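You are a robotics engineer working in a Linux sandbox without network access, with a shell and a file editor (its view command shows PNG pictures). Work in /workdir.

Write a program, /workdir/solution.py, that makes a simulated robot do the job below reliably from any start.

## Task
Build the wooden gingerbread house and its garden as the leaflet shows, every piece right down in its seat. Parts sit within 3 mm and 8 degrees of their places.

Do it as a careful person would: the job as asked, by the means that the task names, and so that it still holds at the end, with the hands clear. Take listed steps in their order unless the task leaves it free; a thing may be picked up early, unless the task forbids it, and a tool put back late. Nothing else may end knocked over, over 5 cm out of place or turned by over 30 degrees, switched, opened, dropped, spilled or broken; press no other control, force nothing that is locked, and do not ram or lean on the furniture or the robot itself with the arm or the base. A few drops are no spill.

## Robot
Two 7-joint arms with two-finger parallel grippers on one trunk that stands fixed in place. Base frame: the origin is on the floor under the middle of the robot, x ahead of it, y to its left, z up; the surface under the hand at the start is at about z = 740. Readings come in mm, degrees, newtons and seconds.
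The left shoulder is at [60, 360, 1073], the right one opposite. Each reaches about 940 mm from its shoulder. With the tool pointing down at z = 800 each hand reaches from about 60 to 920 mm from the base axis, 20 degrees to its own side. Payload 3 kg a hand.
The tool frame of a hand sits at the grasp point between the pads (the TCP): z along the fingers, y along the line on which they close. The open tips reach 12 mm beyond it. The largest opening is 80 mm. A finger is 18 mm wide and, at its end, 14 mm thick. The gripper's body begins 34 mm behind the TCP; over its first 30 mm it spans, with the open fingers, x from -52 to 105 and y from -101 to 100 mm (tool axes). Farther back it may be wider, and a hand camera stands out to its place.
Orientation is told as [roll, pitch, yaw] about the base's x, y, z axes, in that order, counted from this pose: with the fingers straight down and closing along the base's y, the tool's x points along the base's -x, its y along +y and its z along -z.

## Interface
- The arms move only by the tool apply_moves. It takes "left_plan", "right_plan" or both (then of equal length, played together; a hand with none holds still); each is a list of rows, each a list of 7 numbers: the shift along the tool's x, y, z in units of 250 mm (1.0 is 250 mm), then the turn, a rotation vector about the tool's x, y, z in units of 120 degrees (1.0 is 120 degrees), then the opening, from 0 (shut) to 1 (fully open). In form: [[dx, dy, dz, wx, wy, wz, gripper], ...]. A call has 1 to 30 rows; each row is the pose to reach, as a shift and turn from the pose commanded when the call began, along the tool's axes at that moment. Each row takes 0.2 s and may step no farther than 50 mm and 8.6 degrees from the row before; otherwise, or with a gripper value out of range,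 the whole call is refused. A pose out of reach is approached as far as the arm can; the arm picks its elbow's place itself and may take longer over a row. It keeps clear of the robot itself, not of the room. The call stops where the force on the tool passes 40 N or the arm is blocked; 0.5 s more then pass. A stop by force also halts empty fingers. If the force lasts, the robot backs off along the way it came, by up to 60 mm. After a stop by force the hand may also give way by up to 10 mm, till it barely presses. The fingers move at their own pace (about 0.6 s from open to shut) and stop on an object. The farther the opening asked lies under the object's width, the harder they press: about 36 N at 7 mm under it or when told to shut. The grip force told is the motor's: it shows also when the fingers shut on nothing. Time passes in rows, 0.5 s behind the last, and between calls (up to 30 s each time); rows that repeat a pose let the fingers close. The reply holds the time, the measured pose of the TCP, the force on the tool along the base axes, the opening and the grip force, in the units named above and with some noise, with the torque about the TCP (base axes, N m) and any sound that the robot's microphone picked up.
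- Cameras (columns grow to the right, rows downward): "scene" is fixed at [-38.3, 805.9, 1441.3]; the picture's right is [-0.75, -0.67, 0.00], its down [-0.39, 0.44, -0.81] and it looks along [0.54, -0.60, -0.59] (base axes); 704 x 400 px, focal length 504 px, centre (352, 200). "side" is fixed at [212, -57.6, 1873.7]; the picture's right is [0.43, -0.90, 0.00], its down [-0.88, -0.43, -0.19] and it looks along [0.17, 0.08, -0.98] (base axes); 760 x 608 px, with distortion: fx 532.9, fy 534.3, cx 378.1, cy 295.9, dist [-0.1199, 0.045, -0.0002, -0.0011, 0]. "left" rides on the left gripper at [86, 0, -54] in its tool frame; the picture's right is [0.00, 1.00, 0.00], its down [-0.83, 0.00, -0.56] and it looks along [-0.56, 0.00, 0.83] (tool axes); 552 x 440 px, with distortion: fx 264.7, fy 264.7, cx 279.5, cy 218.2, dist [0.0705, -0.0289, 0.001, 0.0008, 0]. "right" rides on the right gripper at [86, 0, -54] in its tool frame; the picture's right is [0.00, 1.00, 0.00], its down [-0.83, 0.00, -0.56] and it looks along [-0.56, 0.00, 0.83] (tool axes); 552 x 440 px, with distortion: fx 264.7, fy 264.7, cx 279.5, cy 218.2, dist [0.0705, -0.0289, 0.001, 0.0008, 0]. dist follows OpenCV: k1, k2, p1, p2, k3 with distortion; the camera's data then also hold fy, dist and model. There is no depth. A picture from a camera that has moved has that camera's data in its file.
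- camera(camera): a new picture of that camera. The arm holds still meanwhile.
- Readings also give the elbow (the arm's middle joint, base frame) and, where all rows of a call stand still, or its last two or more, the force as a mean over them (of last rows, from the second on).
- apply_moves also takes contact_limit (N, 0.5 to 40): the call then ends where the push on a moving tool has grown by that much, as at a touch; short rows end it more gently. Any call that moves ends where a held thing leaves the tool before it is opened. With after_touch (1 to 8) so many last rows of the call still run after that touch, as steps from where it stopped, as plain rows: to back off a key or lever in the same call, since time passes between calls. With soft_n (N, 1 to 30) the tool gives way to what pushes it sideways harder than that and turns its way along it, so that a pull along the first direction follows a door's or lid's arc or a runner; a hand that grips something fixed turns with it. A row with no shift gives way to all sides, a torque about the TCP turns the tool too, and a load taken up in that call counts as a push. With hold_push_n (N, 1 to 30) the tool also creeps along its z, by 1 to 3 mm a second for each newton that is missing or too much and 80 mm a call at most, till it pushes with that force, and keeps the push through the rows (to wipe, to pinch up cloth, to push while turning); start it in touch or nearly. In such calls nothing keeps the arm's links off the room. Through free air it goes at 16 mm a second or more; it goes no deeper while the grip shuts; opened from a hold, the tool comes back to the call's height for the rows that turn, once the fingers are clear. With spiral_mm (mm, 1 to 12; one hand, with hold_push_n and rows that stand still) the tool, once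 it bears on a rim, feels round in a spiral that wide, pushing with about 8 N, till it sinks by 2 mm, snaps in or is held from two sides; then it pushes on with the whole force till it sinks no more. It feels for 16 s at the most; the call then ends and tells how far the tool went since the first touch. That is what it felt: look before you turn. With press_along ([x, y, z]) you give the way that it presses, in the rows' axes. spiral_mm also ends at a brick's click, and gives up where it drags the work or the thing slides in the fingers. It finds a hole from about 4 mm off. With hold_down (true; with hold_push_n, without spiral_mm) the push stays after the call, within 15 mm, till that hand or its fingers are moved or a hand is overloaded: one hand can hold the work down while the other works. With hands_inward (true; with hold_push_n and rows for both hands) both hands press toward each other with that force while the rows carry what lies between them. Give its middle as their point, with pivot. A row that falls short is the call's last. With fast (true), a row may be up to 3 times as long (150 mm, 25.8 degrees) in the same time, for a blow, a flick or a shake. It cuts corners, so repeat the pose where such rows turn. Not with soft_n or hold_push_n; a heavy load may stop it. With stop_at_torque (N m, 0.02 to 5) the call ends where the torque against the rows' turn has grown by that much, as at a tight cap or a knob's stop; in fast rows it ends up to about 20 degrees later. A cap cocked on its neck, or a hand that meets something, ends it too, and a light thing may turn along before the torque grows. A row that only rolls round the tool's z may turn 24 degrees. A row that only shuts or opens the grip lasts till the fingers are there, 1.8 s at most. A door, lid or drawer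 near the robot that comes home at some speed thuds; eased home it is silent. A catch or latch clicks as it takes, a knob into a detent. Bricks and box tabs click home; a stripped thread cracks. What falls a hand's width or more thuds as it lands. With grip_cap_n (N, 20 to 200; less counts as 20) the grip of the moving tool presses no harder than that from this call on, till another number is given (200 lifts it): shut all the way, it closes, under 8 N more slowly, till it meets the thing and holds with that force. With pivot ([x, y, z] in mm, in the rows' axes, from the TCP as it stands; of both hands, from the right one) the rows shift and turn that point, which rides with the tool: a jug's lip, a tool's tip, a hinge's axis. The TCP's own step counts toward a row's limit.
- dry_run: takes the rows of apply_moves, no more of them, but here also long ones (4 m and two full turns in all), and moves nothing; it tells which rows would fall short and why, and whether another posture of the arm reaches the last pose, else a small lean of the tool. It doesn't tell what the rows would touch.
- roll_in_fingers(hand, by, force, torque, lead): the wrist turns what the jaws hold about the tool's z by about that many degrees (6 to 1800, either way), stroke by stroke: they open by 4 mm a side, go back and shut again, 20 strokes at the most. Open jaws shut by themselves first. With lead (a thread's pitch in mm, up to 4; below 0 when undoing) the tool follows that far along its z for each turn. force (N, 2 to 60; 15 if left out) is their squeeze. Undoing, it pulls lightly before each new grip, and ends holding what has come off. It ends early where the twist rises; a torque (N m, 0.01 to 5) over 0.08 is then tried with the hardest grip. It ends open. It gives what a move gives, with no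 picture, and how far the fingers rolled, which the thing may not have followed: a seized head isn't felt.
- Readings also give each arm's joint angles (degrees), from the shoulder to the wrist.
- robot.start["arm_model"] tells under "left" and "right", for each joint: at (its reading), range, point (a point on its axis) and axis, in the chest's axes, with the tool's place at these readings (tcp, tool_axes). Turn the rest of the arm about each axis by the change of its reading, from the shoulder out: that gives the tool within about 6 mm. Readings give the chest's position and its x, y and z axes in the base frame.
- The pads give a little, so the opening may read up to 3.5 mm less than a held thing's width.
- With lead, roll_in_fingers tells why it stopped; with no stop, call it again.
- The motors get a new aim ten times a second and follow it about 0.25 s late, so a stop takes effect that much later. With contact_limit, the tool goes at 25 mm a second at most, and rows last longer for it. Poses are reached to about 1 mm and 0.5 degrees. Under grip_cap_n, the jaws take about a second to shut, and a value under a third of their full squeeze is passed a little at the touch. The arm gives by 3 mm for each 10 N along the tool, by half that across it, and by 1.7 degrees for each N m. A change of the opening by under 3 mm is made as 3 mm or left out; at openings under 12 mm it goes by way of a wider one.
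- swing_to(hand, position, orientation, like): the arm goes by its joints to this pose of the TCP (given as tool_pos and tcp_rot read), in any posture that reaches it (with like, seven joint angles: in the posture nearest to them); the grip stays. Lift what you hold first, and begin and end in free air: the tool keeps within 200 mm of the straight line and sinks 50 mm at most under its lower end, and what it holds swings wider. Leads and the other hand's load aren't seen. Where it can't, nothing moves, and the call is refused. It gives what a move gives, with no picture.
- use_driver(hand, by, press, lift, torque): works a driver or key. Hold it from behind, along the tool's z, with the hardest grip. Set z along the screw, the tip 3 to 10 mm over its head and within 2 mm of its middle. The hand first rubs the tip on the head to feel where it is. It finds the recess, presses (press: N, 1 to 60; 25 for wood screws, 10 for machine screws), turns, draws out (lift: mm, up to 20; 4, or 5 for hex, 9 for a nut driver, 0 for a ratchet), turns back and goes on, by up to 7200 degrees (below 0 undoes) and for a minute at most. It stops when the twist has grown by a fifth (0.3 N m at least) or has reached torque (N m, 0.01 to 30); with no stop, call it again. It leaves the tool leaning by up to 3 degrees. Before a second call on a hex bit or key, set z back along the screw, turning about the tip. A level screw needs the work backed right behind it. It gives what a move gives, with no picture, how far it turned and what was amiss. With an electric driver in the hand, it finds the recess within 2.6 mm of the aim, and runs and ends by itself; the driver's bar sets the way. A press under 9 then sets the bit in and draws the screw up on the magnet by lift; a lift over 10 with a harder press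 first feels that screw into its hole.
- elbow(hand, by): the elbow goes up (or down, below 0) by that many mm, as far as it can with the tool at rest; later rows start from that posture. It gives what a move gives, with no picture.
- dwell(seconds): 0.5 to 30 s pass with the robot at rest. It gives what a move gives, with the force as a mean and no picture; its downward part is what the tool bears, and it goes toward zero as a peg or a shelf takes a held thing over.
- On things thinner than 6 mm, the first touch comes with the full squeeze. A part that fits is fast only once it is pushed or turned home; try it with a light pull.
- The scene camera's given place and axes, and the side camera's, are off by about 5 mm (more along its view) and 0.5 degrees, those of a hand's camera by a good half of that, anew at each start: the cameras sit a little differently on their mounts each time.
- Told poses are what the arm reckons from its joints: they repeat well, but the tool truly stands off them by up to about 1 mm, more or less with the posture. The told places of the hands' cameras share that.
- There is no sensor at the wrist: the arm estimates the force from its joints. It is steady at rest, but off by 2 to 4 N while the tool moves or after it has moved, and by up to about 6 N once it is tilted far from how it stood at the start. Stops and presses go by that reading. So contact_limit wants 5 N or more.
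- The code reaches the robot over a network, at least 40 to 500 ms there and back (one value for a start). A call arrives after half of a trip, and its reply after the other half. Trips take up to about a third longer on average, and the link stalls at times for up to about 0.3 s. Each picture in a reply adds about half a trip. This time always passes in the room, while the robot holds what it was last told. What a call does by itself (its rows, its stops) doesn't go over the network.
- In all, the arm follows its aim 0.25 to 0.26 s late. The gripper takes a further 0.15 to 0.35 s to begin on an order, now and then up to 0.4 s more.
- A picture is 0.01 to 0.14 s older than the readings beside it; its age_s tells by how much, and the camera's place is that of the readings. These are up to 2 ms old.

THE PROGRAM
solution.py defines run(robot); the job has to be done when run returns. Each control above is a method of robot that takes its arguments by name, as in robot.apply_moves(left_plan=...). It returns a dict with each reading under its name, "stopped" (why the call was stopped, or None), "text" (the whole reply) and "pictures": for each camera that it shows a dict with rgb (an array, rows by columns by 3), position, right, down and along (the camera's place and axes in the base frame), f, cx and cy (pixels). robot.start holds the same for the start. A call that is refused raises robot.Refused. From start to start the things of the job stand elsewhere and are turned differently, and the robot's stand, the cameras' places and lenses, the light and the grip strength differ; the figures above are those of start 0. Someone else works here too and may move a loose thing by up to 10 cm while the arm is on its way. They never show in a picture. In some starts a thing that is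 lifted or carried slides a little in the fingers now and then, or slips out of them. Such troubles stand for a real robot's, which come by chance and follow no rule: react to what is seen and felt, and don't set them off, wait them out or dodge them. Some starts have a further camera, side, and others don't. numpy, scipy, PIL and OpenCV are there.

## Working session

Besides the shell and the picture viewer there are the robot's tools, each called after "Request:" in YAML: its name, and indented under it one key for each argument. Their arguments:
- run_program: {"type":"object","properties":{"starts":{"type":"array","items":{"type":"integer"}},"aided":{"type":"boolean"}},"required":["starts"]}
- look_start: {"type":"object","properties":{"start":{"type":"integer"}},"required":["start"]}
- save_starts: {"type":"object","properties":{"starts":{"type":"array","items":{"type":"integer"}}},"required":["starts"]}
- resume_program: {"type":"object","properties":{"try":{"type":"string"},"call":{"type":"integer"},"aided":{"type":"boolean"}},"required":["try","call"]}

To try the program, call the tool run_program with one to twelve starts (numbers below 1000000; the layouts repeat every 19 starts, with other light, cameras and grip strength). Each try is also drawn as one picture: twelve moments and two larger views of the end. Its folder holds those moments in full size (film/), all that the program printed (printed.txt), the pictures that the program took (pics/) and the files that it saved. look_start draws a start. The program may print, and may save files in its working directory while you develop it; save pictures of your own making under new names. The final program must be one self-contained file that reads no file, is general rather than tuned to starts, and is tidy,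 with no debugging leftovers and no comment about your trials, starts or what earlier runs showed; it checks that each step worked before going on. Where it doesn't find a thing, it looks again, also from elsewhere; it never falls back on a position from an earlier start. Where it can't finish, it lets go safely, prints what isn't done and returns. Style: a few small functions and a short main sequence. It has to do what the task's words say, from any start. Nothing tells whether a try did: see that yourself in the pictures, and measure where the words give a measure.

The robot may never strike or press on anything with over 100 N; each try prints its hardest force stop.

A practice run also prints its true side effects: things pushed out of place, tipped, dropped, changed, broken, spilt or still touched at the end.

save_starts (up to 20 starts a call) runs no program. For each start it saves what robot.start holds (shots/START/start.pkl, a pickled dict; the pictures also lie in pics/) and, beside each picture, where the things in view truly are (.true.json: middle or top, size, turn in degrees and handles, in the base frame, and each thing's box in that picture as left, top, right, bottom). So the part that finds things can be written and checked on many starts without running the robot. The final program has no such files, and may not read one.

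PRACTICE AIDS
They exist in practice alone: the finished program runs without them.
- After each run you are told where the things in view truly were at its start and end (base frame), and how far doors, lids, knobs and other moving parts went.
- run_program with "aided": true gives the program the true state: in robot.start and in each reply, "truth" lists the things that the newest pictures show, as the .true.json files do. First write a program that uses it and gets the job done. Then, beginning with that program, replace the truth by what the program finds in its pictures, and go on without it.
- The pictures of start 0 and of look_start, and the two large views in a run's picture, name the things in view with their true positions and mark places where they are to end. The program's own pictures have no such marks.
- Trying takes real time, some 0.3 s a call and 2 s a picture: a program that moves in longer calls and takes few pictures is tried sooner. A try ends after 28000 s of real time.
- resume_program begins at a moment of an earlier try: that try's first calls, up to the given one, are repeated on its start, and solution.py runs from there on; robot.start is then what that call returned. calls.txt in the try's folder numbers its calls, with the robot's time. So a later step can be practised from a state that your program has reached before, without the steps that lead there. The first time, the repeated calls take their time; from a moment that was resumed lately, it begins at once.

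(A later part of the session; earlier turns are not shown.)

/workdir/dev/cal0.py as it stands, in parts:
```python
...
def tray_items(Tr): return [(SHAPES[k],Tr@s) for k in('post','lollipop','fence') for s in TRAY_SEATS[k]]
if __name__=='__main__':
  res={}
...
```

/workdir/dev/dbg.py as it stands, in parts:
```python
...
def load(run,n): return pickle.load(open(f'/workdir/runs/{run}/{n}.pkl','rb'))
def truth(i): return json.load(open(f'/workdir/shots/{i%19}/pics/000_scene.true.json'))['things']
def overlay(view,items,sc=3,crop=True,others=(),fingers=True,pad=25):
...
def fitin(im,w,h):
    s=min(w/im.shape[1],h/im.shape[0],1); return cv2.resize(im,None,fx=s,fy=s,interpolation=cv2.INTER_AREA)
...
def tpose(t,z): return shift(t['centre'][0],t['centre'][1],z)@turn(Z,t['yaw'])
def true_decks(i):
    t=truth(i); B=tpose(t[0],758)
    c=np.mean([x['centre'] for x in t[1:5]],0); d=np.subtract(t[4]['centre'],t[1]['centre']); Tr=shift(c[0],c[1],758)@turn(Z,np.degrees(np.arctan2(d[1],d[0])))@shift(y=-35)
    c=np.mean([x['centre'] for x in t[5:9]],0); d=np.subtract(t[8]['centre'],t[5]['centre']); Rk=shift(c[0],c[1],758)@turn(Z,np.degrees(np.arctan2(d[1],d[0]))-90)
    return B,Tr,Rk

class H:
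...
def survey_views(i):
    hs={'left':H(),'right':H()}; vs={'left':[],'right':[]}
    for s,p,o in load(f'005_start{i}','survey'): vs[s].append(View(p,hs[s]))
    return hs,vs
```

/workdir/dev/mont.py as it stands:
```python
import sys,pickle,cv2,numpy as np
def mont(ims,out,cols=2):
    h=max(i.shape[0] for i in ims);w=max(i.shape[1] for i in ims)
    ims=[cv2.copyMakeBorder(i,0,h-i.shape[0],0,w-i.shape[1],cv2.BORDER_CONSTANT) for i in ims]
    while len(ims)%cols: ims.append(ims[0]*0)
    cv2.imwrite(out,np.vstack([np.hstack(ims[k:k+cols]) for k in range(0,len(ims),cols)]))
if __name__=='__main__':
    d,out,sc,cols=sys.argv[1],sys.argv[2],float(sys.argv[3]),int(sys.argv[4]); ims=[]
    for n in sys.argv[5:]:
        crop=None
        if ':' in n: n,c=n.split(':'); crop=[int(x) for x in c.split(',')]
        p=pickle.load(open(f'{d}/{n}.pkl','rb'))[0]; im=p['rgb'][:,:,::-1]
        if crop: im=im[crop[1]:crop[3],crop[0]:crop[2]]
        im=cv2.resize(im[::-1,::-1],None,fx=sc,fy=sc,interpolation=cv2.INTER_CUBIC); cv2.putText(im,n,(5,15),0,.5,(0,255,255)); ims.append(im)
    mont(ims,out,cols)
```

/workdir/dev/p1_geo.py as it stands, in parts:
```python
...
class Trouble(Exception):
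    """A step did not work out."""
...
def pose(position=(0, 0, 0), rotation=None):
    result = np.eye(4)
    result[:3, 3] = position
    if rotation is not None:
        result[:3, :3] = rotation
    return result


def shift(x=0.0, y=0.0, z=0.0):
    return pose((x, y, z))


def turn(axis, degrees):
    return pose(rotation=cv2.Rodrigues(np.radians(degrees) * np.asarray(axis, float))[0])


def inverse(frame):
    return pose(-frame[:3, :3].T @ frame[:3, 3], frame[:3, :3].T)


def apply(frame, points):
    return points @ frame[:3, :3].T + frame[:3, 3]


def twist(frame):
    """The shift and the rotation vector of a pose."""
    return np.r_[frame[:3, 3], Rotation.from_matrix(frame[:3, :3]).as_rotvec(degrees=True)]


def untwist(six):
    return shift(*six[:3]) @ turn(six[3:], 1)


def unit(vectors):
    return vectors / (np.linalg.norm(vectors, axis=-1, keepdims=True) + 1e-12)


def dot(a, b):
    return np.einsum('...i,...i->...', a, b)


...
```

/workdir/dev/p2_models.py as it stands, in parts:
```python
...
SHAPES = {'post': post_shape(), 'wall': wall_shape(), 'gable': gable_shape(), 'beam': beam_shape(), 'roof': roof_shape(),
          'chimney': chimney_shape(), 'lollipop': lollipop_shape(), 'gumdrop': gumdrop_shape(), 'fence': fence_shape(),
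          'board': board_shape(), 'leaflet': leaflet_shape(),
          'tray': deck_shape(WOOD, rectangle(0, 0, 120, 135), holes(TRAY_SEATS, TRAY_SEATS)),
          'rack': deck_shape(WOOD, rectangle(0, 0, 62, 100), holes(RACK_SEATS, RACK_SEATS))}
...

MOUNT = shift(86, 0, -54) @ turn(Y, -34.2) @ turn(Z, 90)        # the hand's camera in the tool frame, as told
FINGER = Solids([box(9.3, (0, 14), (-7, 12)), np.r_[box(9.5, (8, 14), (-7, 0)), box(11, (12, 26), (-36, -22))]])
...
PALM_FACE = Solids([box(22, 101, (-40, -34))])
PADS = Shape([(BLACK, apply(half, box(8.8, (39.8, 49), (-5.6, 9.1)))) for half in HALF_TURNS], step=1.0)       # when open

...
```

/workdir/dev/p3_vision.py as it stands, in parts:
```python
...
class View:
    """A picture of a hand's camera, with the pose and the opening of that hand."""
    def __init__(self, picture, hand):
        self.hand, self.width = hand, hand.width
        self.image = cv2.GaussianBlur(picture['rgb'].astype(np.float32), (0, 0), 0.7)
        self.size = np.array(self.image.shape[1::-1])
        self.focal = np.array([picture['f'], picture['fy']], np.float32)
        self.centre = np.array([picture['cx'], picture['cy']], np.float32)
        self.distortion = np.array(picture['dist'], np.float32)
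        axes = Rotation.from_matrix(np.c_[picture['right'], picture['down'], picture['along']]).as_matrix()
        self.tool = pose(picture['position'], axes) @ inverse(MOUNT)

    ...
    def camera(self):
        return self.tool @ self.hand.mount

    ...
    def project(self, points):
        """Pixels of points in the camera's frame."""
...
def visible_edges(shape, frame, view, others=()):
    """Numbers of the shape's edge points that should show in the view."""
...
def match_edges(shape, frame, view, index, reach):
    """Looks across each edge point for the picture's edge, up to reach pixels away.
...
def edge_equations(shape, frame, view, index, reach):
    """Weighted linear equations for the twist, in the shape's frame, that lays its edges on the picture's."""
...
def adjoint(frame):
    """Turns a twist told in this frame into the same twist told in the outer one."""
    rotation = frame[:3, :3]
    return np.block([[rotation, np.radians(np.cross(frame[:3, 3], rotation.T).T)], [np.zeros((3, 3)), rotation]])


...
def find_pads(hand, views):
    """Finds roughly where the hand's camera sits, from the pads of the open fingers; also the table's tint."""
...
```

View /workdir/pics/s5.png

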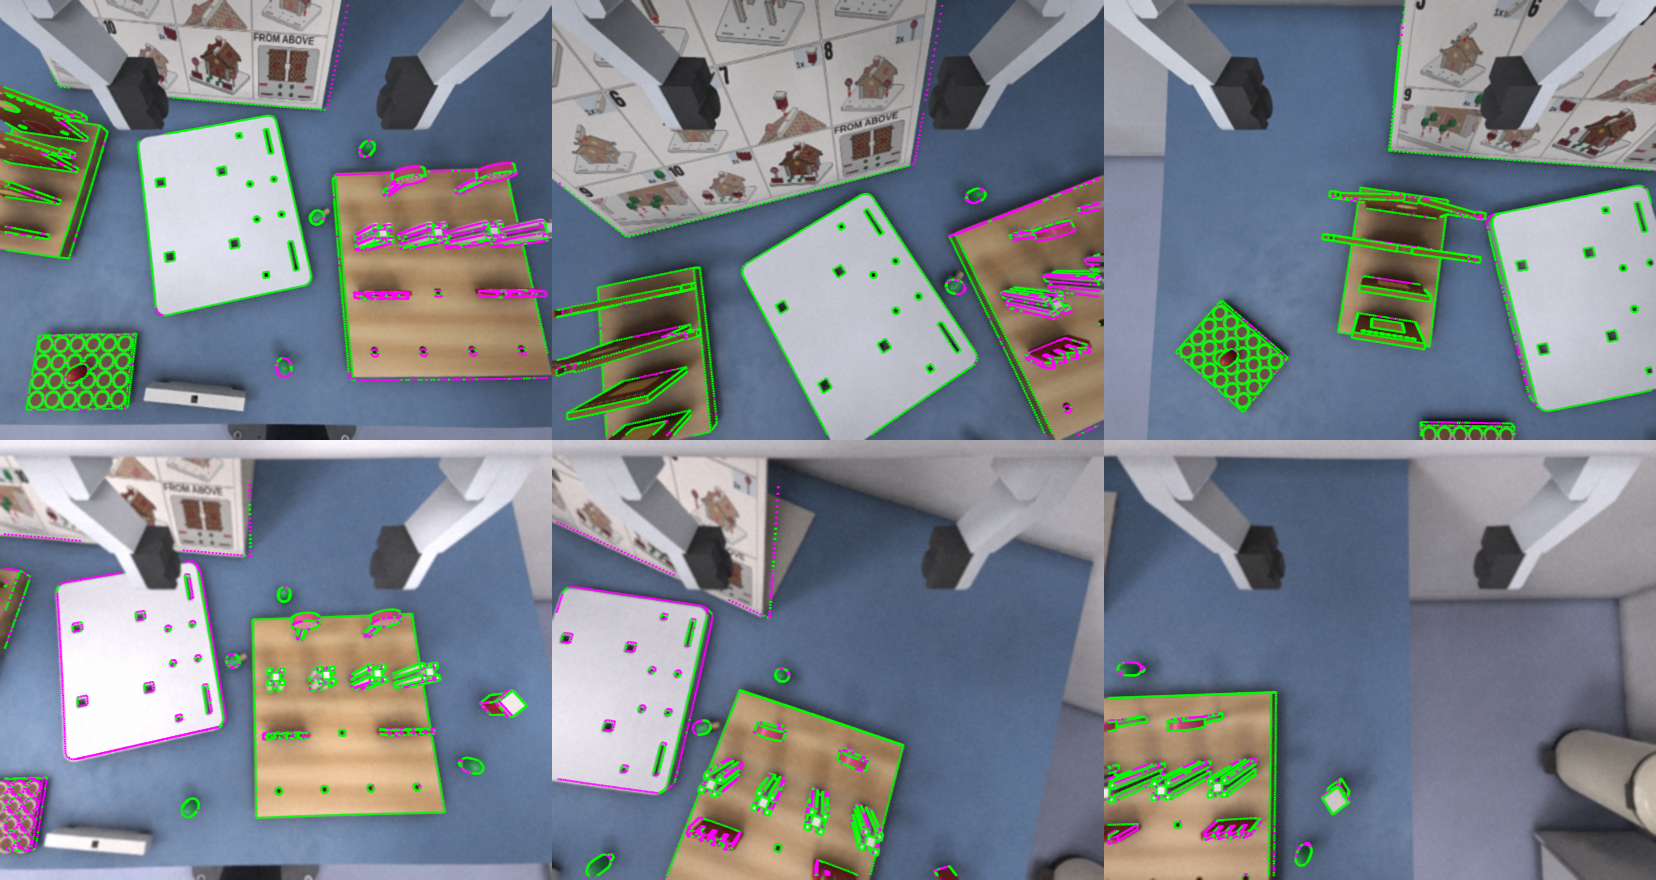

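```bash
cd /workdir/dev; cat > p4_arm.py <<'E'
# ---------------------------------------------------------------- the arms

class Chain:
    """The joints of an arm, for telling beforehand what it can reach."""

    def __init__(self, model, chest):
        self.at, self.limits = np.array(model['at']), np.array(model['range'])
        self.points, self.axes = apply(chest, np.array(model['point'])), unit(np.array(model['axis']) @ chest[:3, :3].T)
        self.tool = chest @ pose(model['tcp'], Rotation.from_matrix(np.transpose(model['tool_axes'])).as_matrix())
        self.limits[3, 0], self.limits[5, 0] = 30, 0         # beyond these the elbow or the wrist turns over

    def forward(self, joints):
        """The tool's poses at many sets of joint angles, and their Jacobians."""
        frames, lines = np.tile(pose(), (len(joints), 1, 1)), []
        for point, axis, angles in zip(self.points, self.axes, (joints - self.at).T):
            lines.append((frames[:, :3, :3] @ point + frames[:, :3, 3], frames[:, :3, :3] @ axis))
            step = np.tile(pose(), (len(joints), 1, 1))
            step[:, :3, :3] = Rotation.from_rotvec(angles[:, None] * axis, degrees=True).as_matrix()
            step[:, :3, 3] = point - step[:, :3, :3] @ point
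            frames = frames @ step
        frames = frames @ self.tool
        return frames, np.stack([np.c_[np.radians(np.cross(axis, frames[:, :3, 3] - point)), 4 * axis]
                                 for point, axis in lines], axis=2)

    def solve(self, targets):
        """Joint angles with the elbow up for many poses, and how many degrees each set keeps from the limits."""
        bearing = np.degrees(np.arctan2(*(targets[:, :2, 3] - self.points[0, :2]).T[::-1]))
        yaw = np.degrees(np.arctan2(-targets[:, 0, 1], targets[:, 1, 1]))
        easy = np.tile([0.0, 25, 0, 100, 0, 55, 0], (len(targets), 1))
        easy[:, 0] = self.axes[0, 2] * bearing
        easy[:, 6] = (-self.axes[0, 2] * (yaw - bearing) + 225) % 360 - 225
        joints = easy.copy()
        for pull in np.r_[np.full(20, 0.2), np.zeros(8)]:
            frames, jacobians = self.forward(joints)
            turns = Rotation.from_matrix(targets[:, :3, :3] @ frames[:, :3, :3].transpose(0, 2, 1)).as_rotvec(degrees=True)
            errors = np.c_[targets[:, :3, 3] - frames[:, :3, 3], 4 * turns]
            drift = pull * (easy - joints) * [0, 0, 1, 0, 0.3, 0, 0]
            rest = errors - dot(jacobians, drift[:, None])
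            gains = np.linalg.solve(jacobians @ jacobians.transpose(0, 2, 1) + 0.2 * np.eye(6), rest[..., None])
            joints = np.clip(joints + np.clip(drift + (gains * jacobians).sum(1), -12, 12), *self.limits.T)
        margins = np.minimum(joints - self.limits[:, 0], self.limits[:, 1] - joints).min(1)
        return joints, np.where(np.linalg.norm(errors, axis=1) < 1, margins, -1)


def interpolated(poses, step):
    """Poses along these, at most step mm and 7.5 degrees apart, without the first."""
    result = []
    for start, end in zip(poses, poses[1:]):
        six = twist(inverse(start) @ end)
        count = int(max(np.linalg.norm(six[:3]) / step, np.linalg.norm(six[3:]) / 7.5)) + 1
        result += [start @ untwist(six * (k + 1) / count) for k in range(count)]
    return result


class Hand:
    """One arm with its gripper and its camera."""

    def __init__(self, robot, side):
        self.robot, self.side, self.sign = robot, side, 1 if side == 'left' else -1
        chest = pose(robot.start['chest position'], np.transpose(robot.start['chest axes']))
        self.chain = Chain(robot.start['arm_model'][side], chest)
        self.mount, self.tint, self.bias = MOUNT, np.zeros(2), pose()
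        self.opening, self.load = OPEN, None
        self.read(robot.start)

    def read(self, reply):
        rotation = Rotation.from_euler('xyz', reply[self.side + '_tcp_rot'], degrees=True).as_matrix()
        self.reading = pose(reply[self.side + '_tool_pos'], rotation) @ DOWN
        self.width, self.joints = reply[self.side + '_width'], np.array(reply[self.side + '_joint angles'])
        if self.load and 'left the tool' in (reply['stopped'] or ''):
            raise Trouble(f'the {self.load.kind} slipped out of the fingers')
        return not reply['stopped'] and 'out of reach' not in reply['text']

    @property
    def frame(self):
        return self.reading @ self.bias

    def look(self):
        view = View(self.robot.camera(camera=self.side)['pictures'][self.side], self)
        self.bias = inverse(self.reading) @ view.tool
        return view

    def plan(self, poses):
        rows = [twist(inverse(self.frame) @ target) / (250, 250, 250, 120, 120, 120) for target in poses]
        return {self.side + '_plan': [[*map(float, row), self.opening / OPEN] for row in rows]}

    def reaches(self, poses):
        return 'fall short' not in self.robot.dry_run(**self.plan(poses))['text']

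    def move(self, *poses, step=40, rest=0, **options):
        """Goes through the poses and stays for some rows; tells whether nothing stopped it."""
        poses = interpolated([self.frame, *poses], step) + [poses[-1]] * rest
        return all(self.read(self.robot.apply_moves(**self.plan(poses[k:k + 22]), **options))
                   for k in range(0, len(poses), 22))

    def settle(self, target, point=np.zeros(3)):
        """Corrects the pose till that point of the tool frame is where it should be."""
        for _ in range(4):
            error = inverse(self.frame) @ target
            if np.linalg.norm((apply(error, point) - point) @ self.frame[:2, :3].T) < 0.3 and np.abs(twist(error)).max() < 0.9:
                return
            self.move(target, step=10)

    def set_opening(self, opening):
        self.opening = opening
        self.move(self.frame, rest=2)


E
python - <<'E'
s=open('/workdir/dev/p2_models.py').read()
s=s.replace("MOUNT = shift(86","OPEN = 80.0\nDOWN = turn(Y, 180)             # the tool frame with the fingers straight down\nMOUNT = shift(86")
open('/workdir/dev/p2_models.py','w').write(s)
E
cat > x_cal.py <<'E'
import pickle
def run(robot):
    hands=[Hand(robot,s) for s in('left','right')]; out=[]
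    B=np.array([t for t in robot.start['truth'] if 'board' in t['name']][0]['centre'],float)
    for h in hands: h.move(pose([400,h.sign*520,1080])@DOWN)
    for h in hands:
        for dist,yaw,pitch in [(380,0,25),(330,-80,30),(260,-130,25),(300,-40,5),(300,60,30),(250,30,45),(270,0,10),(240,-60,40)]:
            R=turn(Z,h.sign*yaw)@turn(Y,pitch)@DOWN
            al=(R@MOUNT)[:3,2]; cam=B-al*dist-[20,0,0]
            T=pose(cam-(R@MOUNT)[:3,3])@R
            q,m=h.chain.solve(T[None])
            if m[0]<2: print('skip',h.side,yaw,m); continue
            P=h.chain.forward(np.linspace(h.joints,q[0],6))[0][1:-1]
            P[:,2,3]=np.maximum(P[:,2,3],920)
            dr=h.reaches([*P,T]); ok=h.move(*P,T,rest=1)
            pic=robot.camera(camera=h.side)['pictures'][h.side]
            print(h.side,yaw,dr,ok,q[0].round(),h.joints.round(),twist(inverse(h.frame)@T).round(1))
            out.append((h.side,pic,None))
        h.move(pose([400,h.sign*520,1080])@DOWN)
    pickle.dump(out,open('survey.pkl','wb'))
E
cat p1_geo.py p2_models.py p3_vision.py p4_arm.py x_cal.py > ../solution.py; python -c "
import time;t=time.time();exec(open('../solution.py').read());print(time.time()-t)
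import pickle
class R: start=pickle.load(open('../shots/0/start.pkl','rb'))
for s in('left','right'):
  h=Hand(R,s); print(h.chain.solve(h.frame[None]),h.joints)
"
```

```text
0.49117279052734375
(array([[ 2.91720921e+01,  2.98373185e+00, -2.21412545e-03,
         1.24627989e+02, -6.65293934e-02,  5.23014774e+01,
         2.91849772e+01]]), array([49.37201097])) [ 21.8   3.    7.4 124.6  -0.5  52.3  29.5]
(array([[ 2.90359498e-02, -6.65173815e+00, -1.08699100e-03,
         1.38464253e+02,  2.96122769e-03,  4.81850975e+01,
        -4.19657845e-02]]), array([35.53574666])) [-7.000e-01 -6.600e+00  7.000e-01  1.384e+02  1.000e-01  4.820e+01
 -2.000e-01]
```

Request:
run_program:
  starts: [5,8,0,16]
  aided: true

```text
start 5: the program ran to its end; ended at 67 s after 49 calls; force stops 0; side effects: none; picture: runs/006_start5/film.png
truly, at the start (base frame, mm): snowy base board middle [525.0, 136.0, 749.0], turned 12.0 degrees; grooved corner post middle [478.0, -63.0, 787.0], turned -88.0 degrees; grooved corner post middle [479.0, -123.0, 787.0], turned -88.0 degrees; grooved corner post middle [481.0, -183.0, 787.0], turned -88.0 degrees; grooved corner post middle [483.0, -243.0, 787.0], turned -88.0 degrees; window wall middle [489.0, 409.0, 788.0], turned -98.0 degrees; window wall middle [538.0, 402.0, 788.0], turned -98.0 degrees; door gable middle [587.0, 394.0, 809.0], turned -98.0 degrees; door gable middle [637.0, 387.0, 809.0], turned -98.0 degrees; white ridge beam middle [285.0, 155.0, 753.0], turned 174.0 degrees; roof panel middle [313.0, 303.0, 756.0], turned 0.0 degrees; roof panel middle [442.0, 617.0, 756.0], turned -39.0 degrees; red chimney middle [448.0, -367.0, 763.0], turned 35.0 degrees; wooden lollipop middle [549.0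, -101.0, 791.0], turned -88.0 degrees; wooden lollipop middle [552.0, -201.0, 791.0], turned -88.0 degrees; wooden gumdrop middle [617.0, -79.0, 756.0], turned -1.0 degrees
truly, at the end (base frame, mm): snowy base board middle [525.0, 136.0, 749.0], turned 12.0 degrees; grooved corner post middle [478.0, -63.0, 787.0], turned -88.0 degrees; grooved corner post middle [479.0, -123.0, 787.0], turned -88.0 degrees; grooved corner post middle [481.0, -183.0, 787.0], turned -88.0 degrees; grooved corner post middle [483.0, -243.0, 787.0], turned -88.0 degrees; window wall middle [489.0, 409.0, 788.0], turned -98.0 degrees; window wall middle [538.0, 402.0, 788.0], turned -98.0 degrees; door gable middle [587.0, 394.0, 809.0], turned -98.0 degrees; door gable middle [637.0, 387.0, 809.0], turned -98.0 degrees; white ridge beam middle [285.0, 155.0, 753.0], turned 174.0 degrees; roof panel middle [313.0, 303.0, 756.0], turned 0.0 degrees; roof panel middle [442.0, 617.0, 756.0], turned -39.0 degrees; red chimney middle [448.0, -367.0, 763.0], turned 35.0 degrees; wooden lollipop middle [549.0, -101.0, 791.0], turned -88.0 degrees; wooden lollipop middle [552.0, -201.0, 791.0], turned -88.0 degrees; wooden gumdrop middle [617.0, -79.0, 756.0], turned -1.0 degrees
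left 0 True True [ 23.   6.   1. 113.  10.  84.  20.] [ 20.   6.   3. 113.   9.  84.  20.] [ 0.4 -1.  -0.5 -0.1 -0.1  0. ]
left -80 True True [ 38.  12.  -2. 115. -21.  77. -35.] [ 25.  12.  11. 114. -23.  78. -33.] [-0.1 -0.3 -0.1 -0.1 -0.1  0. ]
left -130 True True [ 36.   5.  -3. 138. -39.  41. -66.] [ 22.   5.  12. 138. -41.  42. -64.] [-0.  -0.   0.   0.2 -0.2 -0.2]
left -40 True True [ 25.  -6.  -0. 145.  -2.  46. -14.] [ 17.  -6.   8. 145.  -0.  46. -14.] [-1.   0.4  0.1 -0.  -0.   0.3]
left 60 True True [ 13.   6.   3. 130.  34.  58.  53.] [ 12.   6.   4. 130.  34.  58.  53.] [ 0.1  0.5 -0.3  0.  -0.2 -0.2]
left 30 True True [  7.  32.   5. 101.  26.  84.  30.] [ 10.  32.   1. 101.  27.  85.  29.] [ 0.1  0.   0.4  0.1 -0.1  0.1]
left 0 True True [ 27.   3.   0. 136.   6.  49.  23.] [ 23.   3.   5. 136.   5.  49.  24.] [-0.6 -0.1 -0.3  0.2  0.2 -0.1]
left -60 True True [ 38.  34.  -3.  96. -14.  87. -19.] [ 28.  35.   9.  95. -19.  88. -16.] [ 0.3 -0.3 -0.3 -0.2  0.3 -0.1]
right 0 True True [41. 35.  3. 72. 15. 92. 42.] [29. 37. 20. 72.  6. 91. 47.] [ 1.4 -0.8 -3.  -0.1 -0.3 -0.3]
right -80 True True [ 55.  55.  -3.  44. -12. 107. -28.] [ 45.  56.  20.  43. -28. 110. -23.] [-0.9  1.1  0.6  0.1  0.   0. ]
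right -130 True True [ 60.  34.  -6.  93. -24.  62. -62.] [ 35.  37.  26.  91. -43.  69. -53.] [ 0.4  0.1  0.1 -0.2 -0.3  0.1]
right -40 True True [ 49.  19.   0. 110.   1.  56.   8.] [ 26.  21.  24. 110.  -9.  56.  15.] [ 0.4  1.1 -0.3  0.1 -0.2 -0.1]
right 60 True True [ 34.  25.   7. 105.  35.  51.  77.] [ 24.  25.  19. 106.  29.  48.  81.] [-0.8  0.5 -0.1  0.2  0.1  0.2]
right 30 True True [26. 50.  9. 73. 33. 83. 51.] [17. 52. 22. 73. 23. 80. 56.] [ 0.2  0.1 -0.3 -0.  -0.2 -0.1]
right 0 True True [47. 29.  1. 99.  8. 59. 44.] [32. 30. 19. 99. -2. 59. 50.] [-0.1 -0.2  0.  -0.1  0.3  0.1]
skip right -60 [-1.]

start 8: the program ran to its end; ended at 65 s after 46 calls; force stops 0; side effects: none; picture: runs/006_start8/film.png
truly, at the start (base frame, mm): snowy base board middle [601.0, 30.0, 749.0], turned -89.0 degrees; grooved corner post middle [631.0, -239.0, 787.0], turned -108.0 degrees; grooved corner post middle [612.0, -296.0, 787.0], turned -108.0 degrees; grooved corner post middle [593.0, -353.0, 787.0], turned -108.0 degrees; grooved corner post middle [574.0, -410.0, 787.0], turned -108.0 degrees; window wall middle [606.0, 339.0, 788.0], turned -94.0 degrees; window wall middle [656.0, 335.0, 788.0], turned -94.0 degrees; door gable middle [706.0, 332.0, 809.0], turned -94.0 degrees; door gable middle [756.0, 329.0, 809.0], turned -94.0 degrees; white ridge beam middle [409.0, 37.0, 753.0], turned -167.0 degrees; roof panel middle [466.0, 261.0, 756.0], turned 153.0 degrees; roof panel middle [501.0, 490.0, 756.0], turned -127.0 degrees; red chimney middle [624.0, -503.0, 751.0], turned -87.0 degrees; wooden lollipop middle [685.0, -299.0, 791.0], turned -108.0 degrees; wooden lollipop middle [653.0, -394.0, 791.0], turned -108.0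 degrees; wooden gumdrop middle [443.0, -105.0, 756.0], turned -150.0 degrees
truly, at the end (base frame, mm): snowy base board middle [601.0, 30.0, 749.0], turned -89.0 degrees; grooved corner post middle [631.0, -239.0, 787.0], turned -108.0 degrees; grooved corner post middle [612.0, -296.0, 787.0], turned -108.0 degrees; grooved corner post middle [593.0, -353.0, 787.0], turned -108.0 degrees; grooved corner post middle [574.0, -410.0, 787.0], turned -108.0 degrees; window wall middle [606.0, 339.0, 788.0], turned -94.0 degrees; window wall middle [656.0, 335.0, 788.0], turned -94.0 degrees; door gable middle [706.0, 332.0, 809.0], turned -94.0 degrees; door gable middle [756.0, 329.0, 809.0], turned -94.0 degrees; white ridge beam middle [409.0, 37.0, 753.0], turned -167.0 degrees; roof panel middle [466.0, 261.0, 756.0], turned 153.0 degrees; roof panel middle [501.0, 490.0, 756.0], turned -127.0 degrees; red chimney middle [624.0, -503.0, 751.0], turned -87.0 degrees; wooden lollipop middle [685.0, -299.0, 791.0], turned -108.0 degrees; wooden lollipop middle [653.0, -394.0, 791.0], turned -108.0 degrees; wooden gumdrop middle [443.0, -105.0, 756.0], turned -150.0 degrees
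left 0 True True [27. 27.  2. 83. 11. 92. 27.] [22. 28.  9. 83.  8. 91. 29.] [ 2.5 -0.4  1.   0.2  0.2  0.3]
left -80 True True [ 42.  34.  -3.  81. -17.  89. -37.] [ 29.  35.  15.  80. -26.  91. -32.] [-0.3 -0.3 -0.1 -0.5  0.2 -0.1]
left -130 True True [ 44.  23.  -6. 112. -31.  49. -70.] [ 21.  24.  20. 111. -42.  54. -63.] [ 0.1 -0.5 -0.4  0.2 -0.1 -0. ]
left -40 True True [ 32.  12.  -0. 121.  -1.  52.  -8.] [ 16.  12.  16. 121.  -5.  52.  -4.] [-0.4  0.6  1.2 -0.  -0.   0.3]
left 60 True True [ 18.  22.   5. 108.  33.  59.  64.] [ 14.  22.  10. 108.  31.  59.  65.] [ 0.6 -0.7 -0.2  0.2  0.2 -0.3]
left 30 True True [13. 50.  7. 71. 27. 92. 41.] [ 9. 51. 13. 71. 23. 91. 44.] [ 0.5  0.6 -0.6 -0.2 -0.3  0.2]
left 0 True True [ 32.  21.   1. 111.   6.  57.  29.] [ 21.  21.  13. 111.   1.  56.  33.] [-0.5 -0.3  0.2  0.1  0.3 -0.1]
skip left -60 [1.36613961]
right 0 True True [31. 34.  2. 73. 12. 94. 32.] [20. 35. 18. 73.  5. 94. 36.] [ 0.9  0.1 -1.1  0.  -0.1 -0.1]
right -80 True True [ 46.  44.  -3.  65. -15.  96. -35.] [ 31.  46.  21.  63. -30. 100. -29.] [ 0.4  1.2  0.1  0.1 -0.2  0.1]
right -130 True True [ 49.  29.  -6. 102. -28.  54. -69.] [ 19.  32.  28. 101. -46.  62. -59.] [-0.4 -1.   0.2 -0.3  0.1 -0. ]
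right -40 True True [ 37.  17.  -0. 114.  -0.  54.  -3.] [ 13.  18.  25. 114. -10.  55.   3.] [ 0.2 -0.5  0.2 -0.1 -0.  -0.2]
right 60 True True [ 22.  26.   6. 102.  33.  58.  69.] [ 12.  26.  18. 103.  27.  56.  72.] [-0.5  0.  -0.1 -0.2 -0.  -0.2]
right 30 True True [17. 55.  7. 62. 28. 93. 47.] [10. 57. 20. 63. 19. 90. 50.] [ 0.8 -0.3  0.1  0.1 -0.   0.2]
right 0 True True [ 36.  26.   1. 103.   6.  59.  34.] [ 19.  28.  21. 103.  -4.  59.  40.] [-0.2 -0.1  0.5 -0.1  0.1  0.3]
skip right -60 [-1.]

start 0: the program ran to its end; ended at 73 s after 49 calls; force stops 0; side effects: none; picture: runs/006_start0/film.png
truly, at the start (base frame, mm): snowy base board middle [541.0, 78.0, 749.0], turned -86.0 degrees; grooved corner post middle [548.0, -125.0, 787.0], turned -90.0 degrees; grooved corner post middle [548.0, -185.0, 787.0], turned -90.0 degrees; grooved corner post middle [548.0, -245.0, 787.0], turned -90.0 degrees; grooved corner post middle [548.0, -305.0, 787.0], turned -90.0 degrees; window wall middle [534.0, 326.0, 788.0], turned -77.0 degrees; window wall middle [582.0, 338.0, 788.0], turned -77.0 degrees; door gable middle [631.0, 349.0, 809.0], turned -77.0 degrees; door gable middle [680.0, 360.0, 809.0], turned -77.0 degrees; white ridge beam middle [362.0, 146.0, 753.0], turned -14.0 degrees; roof panel middle [403.0, 339.0, 756.0], turned -19.0 degrees; roof panel middle [576.0, 555.0, 756.0], turned -56.0 degrees; red chimney middle [356.0, -199.0, 763.0], turned -59.0 degrees; wooden lollipop middle [618.0, -165.0, 791.0], turned -90.0 degrees; wooden lollipop middle [618.0, -265.0, 791.0], turned -90.0 degrees; wooden gumdrop middle [695.0, -229.0, 756.0], turned -172.0 degrees
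truly, at the end (base frame, mm): snowy base board middle [541.0, 78.0, 749.0], turned -86.0 degrees; grooved corner post middle [548.0, -125.0, 787.0], turned -90.0 degrees; grooved corner post middle [548.0, -185.0, 787.0], turned -90.0 degrees; grooved corner post middle [548.0, -245.0, 787.0], turned -90.0 degrees; grooved corner post middle [548.0, -305.0, 787.0], turned -90.0 degrees; window wall middle [534.0, 326.0, 788.0], turned -77.0 degrees; window wall middle [582.0, 338.0, 788.0], turned -77.0 degrees; door gable middle [631.0, 349.0, 809.0], turned -77.0 degrees; door gable middle [680.0, 360.0, 809.0], turned -77.0 degrees; white ridge beam middle [362.0, 146.0, 753.0], turned -14.0 degrees; roof panel middle [403.0, 339.0, 756.0], turned -19.0 degrees; roof panel middle [576.0, 555.0, 756.0], turned -56.0 degrees; red chimney middle [356.0, -199.0, 763.0], turned -59.0 degrees; wooden lollipop middle [618.0, -165.0, 791.0], turned -90.0 degrees; wooden lollipop middle [618.0, -265.0, 791.0], turned -90.0 degrees; wooden gumdrop middle [695.0, -229.0, 756.0], turned -172.0 degrees
left 0 True True [ 27.  13.   1. 104.  11.  85.  25.] [ 22.  13.   6. 104.  10.  85.  25.] [-0.7 -0.8 -0.6 -0.1 -0.1  0. ]
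left -80 True True [ 42.  20.  -2. 103. -18.  81. -34.] [ 30.  20.  11. 103. -22.  83. -31.] [ 0.  -0.3  0.2 -0.  -0.  -0.1]
left -130 True True [ 43.  12.  -4. 128. -35.  45. -65.] [ 25.  12.  14. 128. -40.  47. -62.] [-0.5 -0.   0.7  0.1 -0.1 -0.1]
left -40 True True [ 31.   0.  -0. 137.  -1.  48.  -9.] [ 20.   0.  10. 137.  -1.  48.  -8.] [-0.3  0.2 -0.6  0.2  0.1  0.2]
left 60 True True [ 17.  10.   4. 124.  35.  57.  58.] [ 16.  11.   5. 123.  35.  57.  59.] [ 0.8 -0.  -0.   0.4 -0.2  0.2]
left 30 True True [11. 36.  5. 94. 28. 84. 35.] [10. 36.  7. 94. 27. 84. 35.] [-0.3  0.9 -0.5 -0.1 -0.   0. ]
left 0 True True [ 32.   9.   1. 128.   7.  51.  28.] [ 23.   9.  10. 128.   5.  51.  29.] [-0.2 -0.5  0.2  0.   0.2 -0.2]
left -60 True True [ 41.  43.  -3.  80. -12.  94. -18.] [ 30.  44.  12.  79. -20.  96. -13.] [ 0.5 -0.1 -0.  -0.4 -0.2  0.2]
right 0 True True [37. 29.  2. 81. 14. 90. 37.] [24. 31. 19. 81.  7. 89. 41.] [ 1.6  0.1 -0.3 -0.1 -0.2 -0.2]
right -80 True True [ 51.  42.  -3.  67. -13.  97. -30.] [ 35.  44.  22.  66. -28. 101. -22.] [-0.6  0.9 -0.   0.1  0.  -0.1]
right -130 True True [ 55.  28.  -6. 103. -27.  57. -63.] [ 26.  31.  28. 102. -44.  64. -54.] [ 0.  -0.1  0.1 -0.3 -0.2  0. ]
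right -40 True True [ 44.  15.   0. 117.   0.  53.   4.] [ 20.  16.  25. 117.  -8.  54.   9.] [ 0.9 -0.   0.3  0.2 -0.1 -0. ]
right 60 True True [ 29.  21.   6. 110.  36.  52.  72.] [ 18.  22.  19. 110.  30.  50.  75.] [ 0.4  0.1  0.2  0.1 -0.   0.2]
right 30 True True [22. 47.  8. 78. 32. 84. 47.] [11. 49. 23. 78. 22. 81. 52.] [-0.2  1.1 -0.4 -0.1 -0.2 -0.4]
right 0 True True [ 43.  24.   1. 107.   8.  57.  40.] [ 24.  25.  22. 107.  -3.  56.  46.] [ 0.6 -0.6 -0.5  0.2  0.3  0.2]
skip right -60 [-1.]

start 16: the program ran to its end; ended at 68 s after 52 calls; force stops 0; side effects: none; picture: runs/006_start16/film.png
truly, at the start (base frame, mm): snowy base board middle [507.0, -19.0, 749.0], turned -89.0 degrees; grooved corner post middle [467.0, -266.0, 787.0], turned -86.0 degrees; grooved corner post middle [471.0, -326.0, 787.0], turned -86.0 degrees; grooved corner post middle [475.0, -386.0, 787.0], turned -86.0 degrees; grooved corner post middle [480.0, -445.0, 787.0], turned -86.0 degrees; window wall middle [479.0, 228.0, 788.0], turned -88.0 degrees; window wall middle [529.0, 230.0, 788.0], turned -88.0 degrees; door gable middle [579.0, 232.0, 809.0], turned -88.0 degrees; door gable middle [629.0, 234.0, 809.0], turned -88.0 degrees; white ridge beam middle [366.0, -21.0, 753.0], turned 7.0 degrees; roof panel middle [364.0, 195.0, 756.0], turned -5.0 degrees; roof panel middle [340.0, 339.0, 756.0], turned 9.0 degrees; red chimney middle [670.0, -343.0, 763.0], turned 52.0 degrees; wooden lollipop middle [540.0, -301.0, 791.0], turned -86.0 degrees; wooden lollipop middle [547.0, -401.0, 791.0], turned -86.0 degrees; wooden gumdrop middle [292.0, -159.0, 756.0], turned 4.0 degrees
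truly, at the end (base frame, mm): snowy base board middle [507.0, -19.0, 749.0], turned -89.0 degrees; grooved corner post middle [467.0, -266.0, 787.0], turned -86.0 degrees; grooved corner post middle [471.0, -326.0, 787.0], turned -86.0 degrees; grooved corner post middle [475.0, -386.0, 787.0], turned -86.0 degrees; grooved corner post middle [480.0, -445.0, 787.0], turned -86.0 degrees; window wall middle [479.0, 228.0, 788.0], turned -88.0 degrees; window wall middle [529.0, 230.0, 788.0], turned -88.0 degrees; door gable middle [579.0, 232.0, 809.0], turned -88.0 degrees; door gable middle [629.0, 234.0, 809.0], turned -88.0 degrees; white ridge beam middle [366.0, -21.0, 753.0], turned 7.0 degrees; roof panel middle [364.0, 195.0, 756.0], turned -5.0 degrees; roof panel middle [340.0, 339.0, 756.0], turned 9.0 degrees; red chimney middle [670.0, -343.0, 763.0], turned 52.0 degrees; wooden lollipop middle [540.0, -301.0, 791.0], turned -86.0 degrees; wooden lollipop middle [547.0, -401.0, 791.0], turned -86.0 degrees; wooden gumdrop middle [292.0, -159.0, 756.0], turned 4.0 degrees
left 0 True True [36. 17.  2. 99. 14. 85. 33.] [36. 17.  1. 99. 14. 85. 33.] [ 1.4  0.7 -1.6  0.3 -0.1  0.2]
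left -80 True True [ 50.  27.  -2.  91. -14.  88. -28.] [ 41.  28.   9.  91. -19.  89. -25.] [-0.6 -0.4 -0.5  0.2  0.  -0. ]
left -130 True True [ 53.  18.  -5. 119. -30.  52. -61.] [ 36.  18.  13. 118. -36.  54. -57.] [ 0.7 -0.2  0.4  0.2  0.3  0. ]
left -40 True True [ 42.   5.   0. 131.   0.  49.   2.] [ 32.   5.  10. 131.  -1.  49.   3.] [ 0.5 -0.1  0.3  0.2 -0.1  0.3]
left 60 True True [ 28.  12.   5. 122.  38.  51.  66.] [ 26.  12.   6. 122.  38.  51.  66.] [-0.1 -0.4 -0.3  0.  -0.1 -0.2]
left 30 True True [19. 36.  7. 95. 32. 80. 41.] [21. 36.  4. 95. 34. 80. 40.] [ 0.1 -0.1 -0.3 -0.  -0.1  0.1]
left 0 True True [ 41.  14.   1. 121.   8.  52.  37.] [ 37.  14.   6. 121.   7.  52.  38.] [-0.2  0.3  0.1  0.1  0.  -0. ]
left -60 True True [ 47.  53.  -2.  63.  -8. 103. -13.] [ 41.  53.   9.  63. -15. 104.  -9.] [-0.3  0.1  0.5 -0.1  0.3  0.2]
right 0 True True [ 33.  13.   1. 104.  14.  84.  30.] [ 13.  14.  23. 104.   9.  83.  34.] [ 1.8  0.1 -0.4 -0.3 -0.  -0.2]
right -80 True True [ 48.  22.  -2.  99. -16.  85. -29.] [ 21.  25.  29.  98. -26.  88. -22.] [-0.1  0.2  0.2  0.2  0.3 -0.1]
right -130 True True [ 50.  14.  -4. 125. -32.  49. -61.] [ 14.  17.  33. 123. -43.  55. -54.] [-0.5 -0.1 -0.1  0.3 -0.1  0.1]
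right -40 True True [ 38.   1.  -0. 136.  -0.  48.  -1.] [  9.   1.  29. 136.  -0.  48.  -1.] [-0.8  0.1 -0.   0.2  0.4  0. ]
right 60 True True [ 25.   9.   4. 126.  38.  53.  63.] [  6.  10.  23. 126.  34.  51.  66.] [ 0.1  0.1 -1.1 -0.2  0.3 -0.1]
right 30 True True [16. 34.  6. 99. 31. 80. 38.] [ 0. 37. 25. 99. 21. 77. 44.] [-0.2  0.1 -0.  -0.1 -0.2  0.2]
right 0 True True [ 39.  10.   1. 127.   8.  51.  34.] [ 11.  12.  28. 126.   1.  51.  39.] [ 0.5 -1.   0.6 -0.1 -0.  -0.2]
right -60 True True [ 46.  46.  -2.  75.  -9.  98. -14.] [ 26.  50.  26.  74. -26. 101.  -4.] [ 0.2  0.3 -0.5  0.1  0.1 -0.2]
```

```bash
cd /workdir/dev; cat > t7.py <<'E'
from dbg import *
def ba(hand,views,decks,intr,padw=1,kin=.35):
    spread = np.r_[[5, 5, 5, 0.5, 0.5, 0.5], [9, 9, 1, 0.03, 0.03, 3] * len(decks), [kin]*3*0, np.tile([kin,kin,kin,0.04,0.04,0.04],len(views)),[intr*3,intr*3,intr*.01,intr*.02,1e-6,1e-6]]
    errors, mount, tools = np.zeros(len(spread)), hand.mount, [view.tool for view in views]
    c0,f0,d0=views[0].centre.copy(),views[0].focal.copy(),views[0].distortion.copy()
    for reach in (8,6, 4, 3, 2, 1.5, 1.5, 1.5,1.5):
        matrix, vector, sixes = np.diag(spread ** -2.0), -errors / spread ** 2, errors.reshape(-1, 6); res=[]
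        for k, (view, tool) in enumerate(zip(views, tools), 1 + len(decks)):
            view.tool = tool @ untwist(sixes[k]); view.centre=(c0+sixes[-1,:2]).astype(np.float32); view.focal=(f0*(1+sixes[-1,2])).astype(np.float32); view.distortion=(d0+[sixes[-1,3],0,0,0,0]).astype(np.float32)
            targets = [(shape, frame @ untwist(sixes[j]), j) for j, (shape, frame) in enumerate(decks, 1)]
            for shape, frame, j in targets + [(PADS, view.tool, 0)]:
                index = visible_edges(shape, frame, view)
                if len(index) > 10:
                    rows, values, _ = edge_equations(shape, frame, view, index, reach)
                    pt,ac,scale,off,st=match_edges(shape,frame,view,index,reach)
                    w=np.linalg.norm(rows[:,:3],axis=1)*scale
                    Tc=inverse(view.camera)@frame; P=apply(Tc,pt); px=view.project(P); n=unit(view.project(P+.2*ac@Tc[:3,:3].T)-px); r2=((P[:,:2]/P[:,2:])**2).sum(1)
                    full = np.zeros((len(rows), len(sixes), 6))
                    full[:, j] = rows
                    full[:, [0, k] if j else [0]] = -(rows @ adjoint(inverse(frame) @ view.tool))[:, None]
                    full[:,-1,:2]=n*w[:,None]; full[:,-1,2]=dot(n,px-view.centre)*w; full[:,-1,3]=full[:,-1,2]*r2
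                    full = full.reshape(len(rows), -1)*(1 if j else padw); values=values*(1 if j else padw)
                    matrix, vector = matrix + full.T @ full, vector + full.T @ values
                    if j: res.append(np.median(np.abs(off)))
            view.tool = tool
        errors = errors + np.linalg.solve(matrix, vector)
        hand.mount = untwist(errors[:6]) @ mount
    for v in views: v.centre,v.focal,v.distortion=c0,f0,d0
    return errors.reshape(-1, 6),np.mean(res),np.sqrt(np.diag(np.linalg.inv(matrix)))
if __name__=='__main__':
  for i in (5,8,0,16):
    hs,vs=survey_views(i); B,Tr,Rk=true_decks(i)
    for s,p,o in load(f'006_start{i}','survey'): vs[s].append(View(p,hs[s]))
    for sd in hs:
        for intr,padw in((1e-6,0),(1e-6,1),(1,0)):
            hs[sd].mount=MOUNT; find_pads(hs[sd],vs[sd])
            e,r,sg=ba(hs[sd],vs[sd],[(SHAPES['board'],B)],intr,padw)
            print(i,sd[0],int(intr),padw,twist(hs[sd].mount@inverse(MOUNT)),'B',e[1,:3],'kin',e[2:-1,:3].std().round(2),e[2:-1,3:].std().round(3),'res %.2f'%r,e[-1,:4]*[1,1,100,100] if intr==1 else '')
  print(sg[:6],sg[-6:])
E
python t7.py
```

```text
5 l 0 0 [ 1.87  0.32  3.72 -0.31  0.12 -0.34] B [ 0.28 -0.04 -0.35] kin 0.13 0.007 res 0.09 
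5 l 0 1 [ 1.55  0.03  3.21 -0.32  0.16 -0.35] B [ 0.41 -0.31 -0.05] kin 0.18 0.009 res 0.08 
5 l 1 0 [ 2.12 -0.38  3.57 -0.31  0.12 -0.34] B [ 0.29  0.04 -0.45] kin 0.13 0.008 res 0.09 [-0.68 -0.08  0.15 -0.06]
5 r 0 0 [ 3.91  1.98 -6.51  0.11 -0.25  0.19] B [-0.9   0.33  0.43] kin 0.16 0.008 res 0.23 
5 r 0 1 [ 4.34  1.64 -7.87  0.19 -0.26 -0.01] B [-0.97  0.18  1.8 ] kin 0.26 0.017 res 0.23 
5 r 1 0 [ 4.94  1.76 -7.32  0.16 -0.29  0.18] B [-0.85  0.34  0.42] kin 0.15 0.008 res 0.23 [-0.43 -0.25  0.45 -0.11]
8 l 0 0 [-1.45  0.49  2.59  0.39 -0.04 -0.11] B [-0.95 -1.27 -0.38] kin 0.17 0.021 res 0.16 
8 l 0 1 [-1.29 -0.18  1.78  0.41 -0.   -0.22] B [-0.67 -1.19  0.35] kin 0.27 0.026 res 0.16 
8 l 1 0 [-0.87  0.06  2.84  0.36 -0.   -0.11] B [-1.   -1.23 -0.32] kin 0.17 0.02 res 0.16 [-0.28 -0.71  0.1  -0.25]
8 r 0 0 [ 0.78  2.6  -2.65  0.17  0.37  0.01] B [-1.07  0.18  0.22] kin 0.14 0.013 res 0.19 
8 r 0 1 [ 0.76  2.1  -3.74  0.11  0.44  0.03] B [-0.84  0.39  1.18] kin 0.19 0.015 res 0.18 
8 r 1 0 [ 1.52  2.18 -2.97  0.19  0.37  0.  ] B [-1.09  0.19  0.15] kin 0.13 0.012 res 0.18 [-0.45 -0.39  0.28 -0.09]
0 l 0 0 [ 1.76  3.07 -0.5   0.32 -0.17 -0.16] B [-0.35  0.32 -0.  ] kin 0.15 0.01 res 0.12 
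0 l 0 1 [ 1.52  2.87 -1.1   0.36 -0.11 -0.23] B [-0.17  0.5   0.41] kin 0.2 0.013 res 0.12 
0 l 1 0 [ 2.47  2.44 -0.77  0.34 -0.16 -0.14] B [-0.42  0.34  0.02] kin 0.15 0.01 res 0.12 [-0.66 -0.41  0.22 -0.03]
0 r 0 0 [ 2.69  0.64 -4.33  0.11 -0.03 -0.22] B [-0.07 -1.05  0.2 ] kin 0.27 0.016 res 0.21 
0 r 0 1 [ 2.78  0.21 -6.02  0.08  0.05 -0.22] B [ 0.15 -0.87  1.72] kin 0.32 0.019 res 0.21 
0 r 1 0 [ 3.69 -0.17 -4.06  0.14  0.   -0.25] B [-0.13 -1.04  0.19] kin 0.22 0.016 res 0.20 [-0.77 -1.04  0.13  0.05]
16 l 0 0 [-1.48 -0.96 -3.67 -0.12 -0.04  0.26] B [ 0.92  0.95 -0.27] kin 0.16 0.017 res 0.12 
16 l 0 1 [-1.47 -1.13 -4.43 -0.11 -0.01  0.24] B [1.06 1.07 0.39] kin 0.19 0.017 res 0.12 
16 l 1 0 [-0.51 -1.34 -4.   -0.12 -0.04  0.29] B [ 0.87  0.98 -0.26] kin 0.16 0.016 res 0.11 [-0.41 -0.59  0.31 -0.05]
16 r 0 0 [-5.11 -4.37  5.21 -0.18 -0.43  0.22] B [0.11 0.36 0.45] kin 0.23 0.015 res 0.15 
16 r 0 1 [-5.18 -4.33  4.38 -0.11 -0.4   0.13] B [0.11 0.45 1.12] kin 0.26 0.016 res 0.15 
16 r 1 0 [-4.64 -4.4   5.03 -0.17 -0.43  0.2 ] B [0.12 0.37 0.44] kin 0.22 0.015 res 0.15 [-0.03 -0.26  0.16 -0.02]
[0.36 0.22 0.55 0.04 0.04 0.05] [0.19 0.17 0.   0.   0.   0.  ]
```

```bash
cd /workdir/dev; sed -i "s/self.centre = np.array(\[picture\['cx'\], picture\['cy'\]\], np.float32)/self.centre = np.array([picture['cx'], picture['cy']], np.float32) - 0.5/" p3_vision.py; sed -i 's/box(8.8, (39.8, 49), (-5.6, 9.1))/box(8.8, (39.8, 49), (-4.8, 9.9))/' p2_models.py
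cat > t8.py <<'E'
from t7 import *
D=[];cal={}
for i in (5,8,0,16):
    hs,vs=survey_views(i); B,Tr,Rk=true_decks(i)
    for s,p,o in load(f'006_start{i}','survey'): vs[s].append(View(p,hs[s]))
    for sd in hs:
        r=[]
        for intr,padw in((1e-6,0),(1e-6,1)):
            hs[sd].mount=MOUNT; find_pads(hs[sd],vs[sd])
            e,_,sg=ba(hs[sd],vs[sd],[(SHAPES['board'],B)],intr,padw); r.append(twist(hs[sd].mount@inverse(MOUNT)))
        print(i,sd,r[1]-r[0],e[1,:3],e[2:-1,:3].std().round(2)); D.append(r[1]-r[0]); cal[i,sd]=(hs[sd].mount,e[1,:3])
print(np.mean(D,0)); pickle.dump(cal,open('cal2.pkl','wb'))
E
python t8.py
```

```text
5 left [-0.53  0.02  0.05  0.02  0.03 -0.01] [ 0.5  -0.11 -0.64] 0.16
5 right [ 0.25 -0.07 -0.79  0.11 -0.03 -0.19] [-0.95  0.35  1.18] 0.23
8 left [-0.07 -0.35 -0.15  0.06  0.03 -0.11] [-0.79 -1.14 -0.26] 0.24
8 right [-0.11 -0.25 -0.31  0.1  -0.01 -0.18] [-1.05  0.14  0.39] 0.22
0 left [-0.5   0.05  0.19  0.13  0.06 -0.16] [-0.28  0.58 -0.31] 0.24
0 right [-0.08 -0.15 -1.06 -0.    0.05 -0.03] [-0.05 -0.9   1.07] 0.27
16 left [-0.23  0.11 -0.06  0.07  0.03 -0.06] [ 0.9   1.12 -0.28] 0.16
16 right [-0.3   0.32 -0.29  0.09  0.03 -0.1 ] [-0.05  0.39  0.54] 0.25
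[-0.2  -0.04 -0.3   0.07  0.02 -0.11]
```

```bash
cd /workdir/dev; cat > t9.py <<'E'
from dbg import *
cal=pickle.load(open('cal2.pkl','rb'))
def V(run,n,sd,w=80):
    p,_=load(run,n); h=H(cal[0,sd][0],w); v=View(p,h); v.tool=shift(*-cal[0,sd][1])@v.tool; return v
B,Tr,Rk=true_decks(0); t=truth(0)
items={'post':(Tr@TRAY_SEATS['post'][1],['post0','post1','post2'],'right'),
'lollipop':(Tr@TRAY_SEATS['lollipop'][1],['lolly0','lolly1'],'right'),
'fence':(Tr@TRAY_SEATS['fence'][1],['fence0','fence1'],'right'),
'chimney':(tpose(t[12],751),['chim0','chim1'],'right'),
'gumdrop':(tpose(t[15],752),['gum0'],'right'),
'beam':(tpose(t[9],746),['beam0','beam1','beam2'],'left'),
'roof':(tpose(t[10],746),['roof0','roof1','roof2'],'left')}
if __name__=='__main__':
  ims=[]
  for k,(f,ns,sd) in items.items():
    vs=[V('003_start0',n,sd) for n in ns]; s=SHAPES[k]
    f2,sh=fit(s,f,vs,[2,2,.7,.3,.3,3]); print(k,twist(inverse(f)@f2),sh)
    for v in vs[:2]: 
        im=overlay(v,[(s,f2)],sc=4 if k not in('roof',) else 2,pad=8); ims.append(fitin(im,400,330))
  mont(ims[:12],'../pics/a.png',4)
E
python t9.py
```

```text
post [-1.24  0.45 -0.31  0.46  0.03  0.35] 0.79208106
lollipop [-1.59 -0.05 -1.13  0.1   0.08  1.09] 0.7073621
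fence [-0.51  0.2  -0.43  0.15 -0.02  0.11] 0.18837926
chimney [-0.25  1.86 -1.25  0.2  -0.15 -0.02] 0.7417737
gumdrop [ 0.43 -0.85 -0.15  0.    0.    0.16] 0.5005926
beam [ 1.45 -0.62  0.31 -0.11 -0.85  0.09] 0.9214752
roof [ 1.15  0.07 -0.16 -0.16  0.45  0.45] 0.7660052
```

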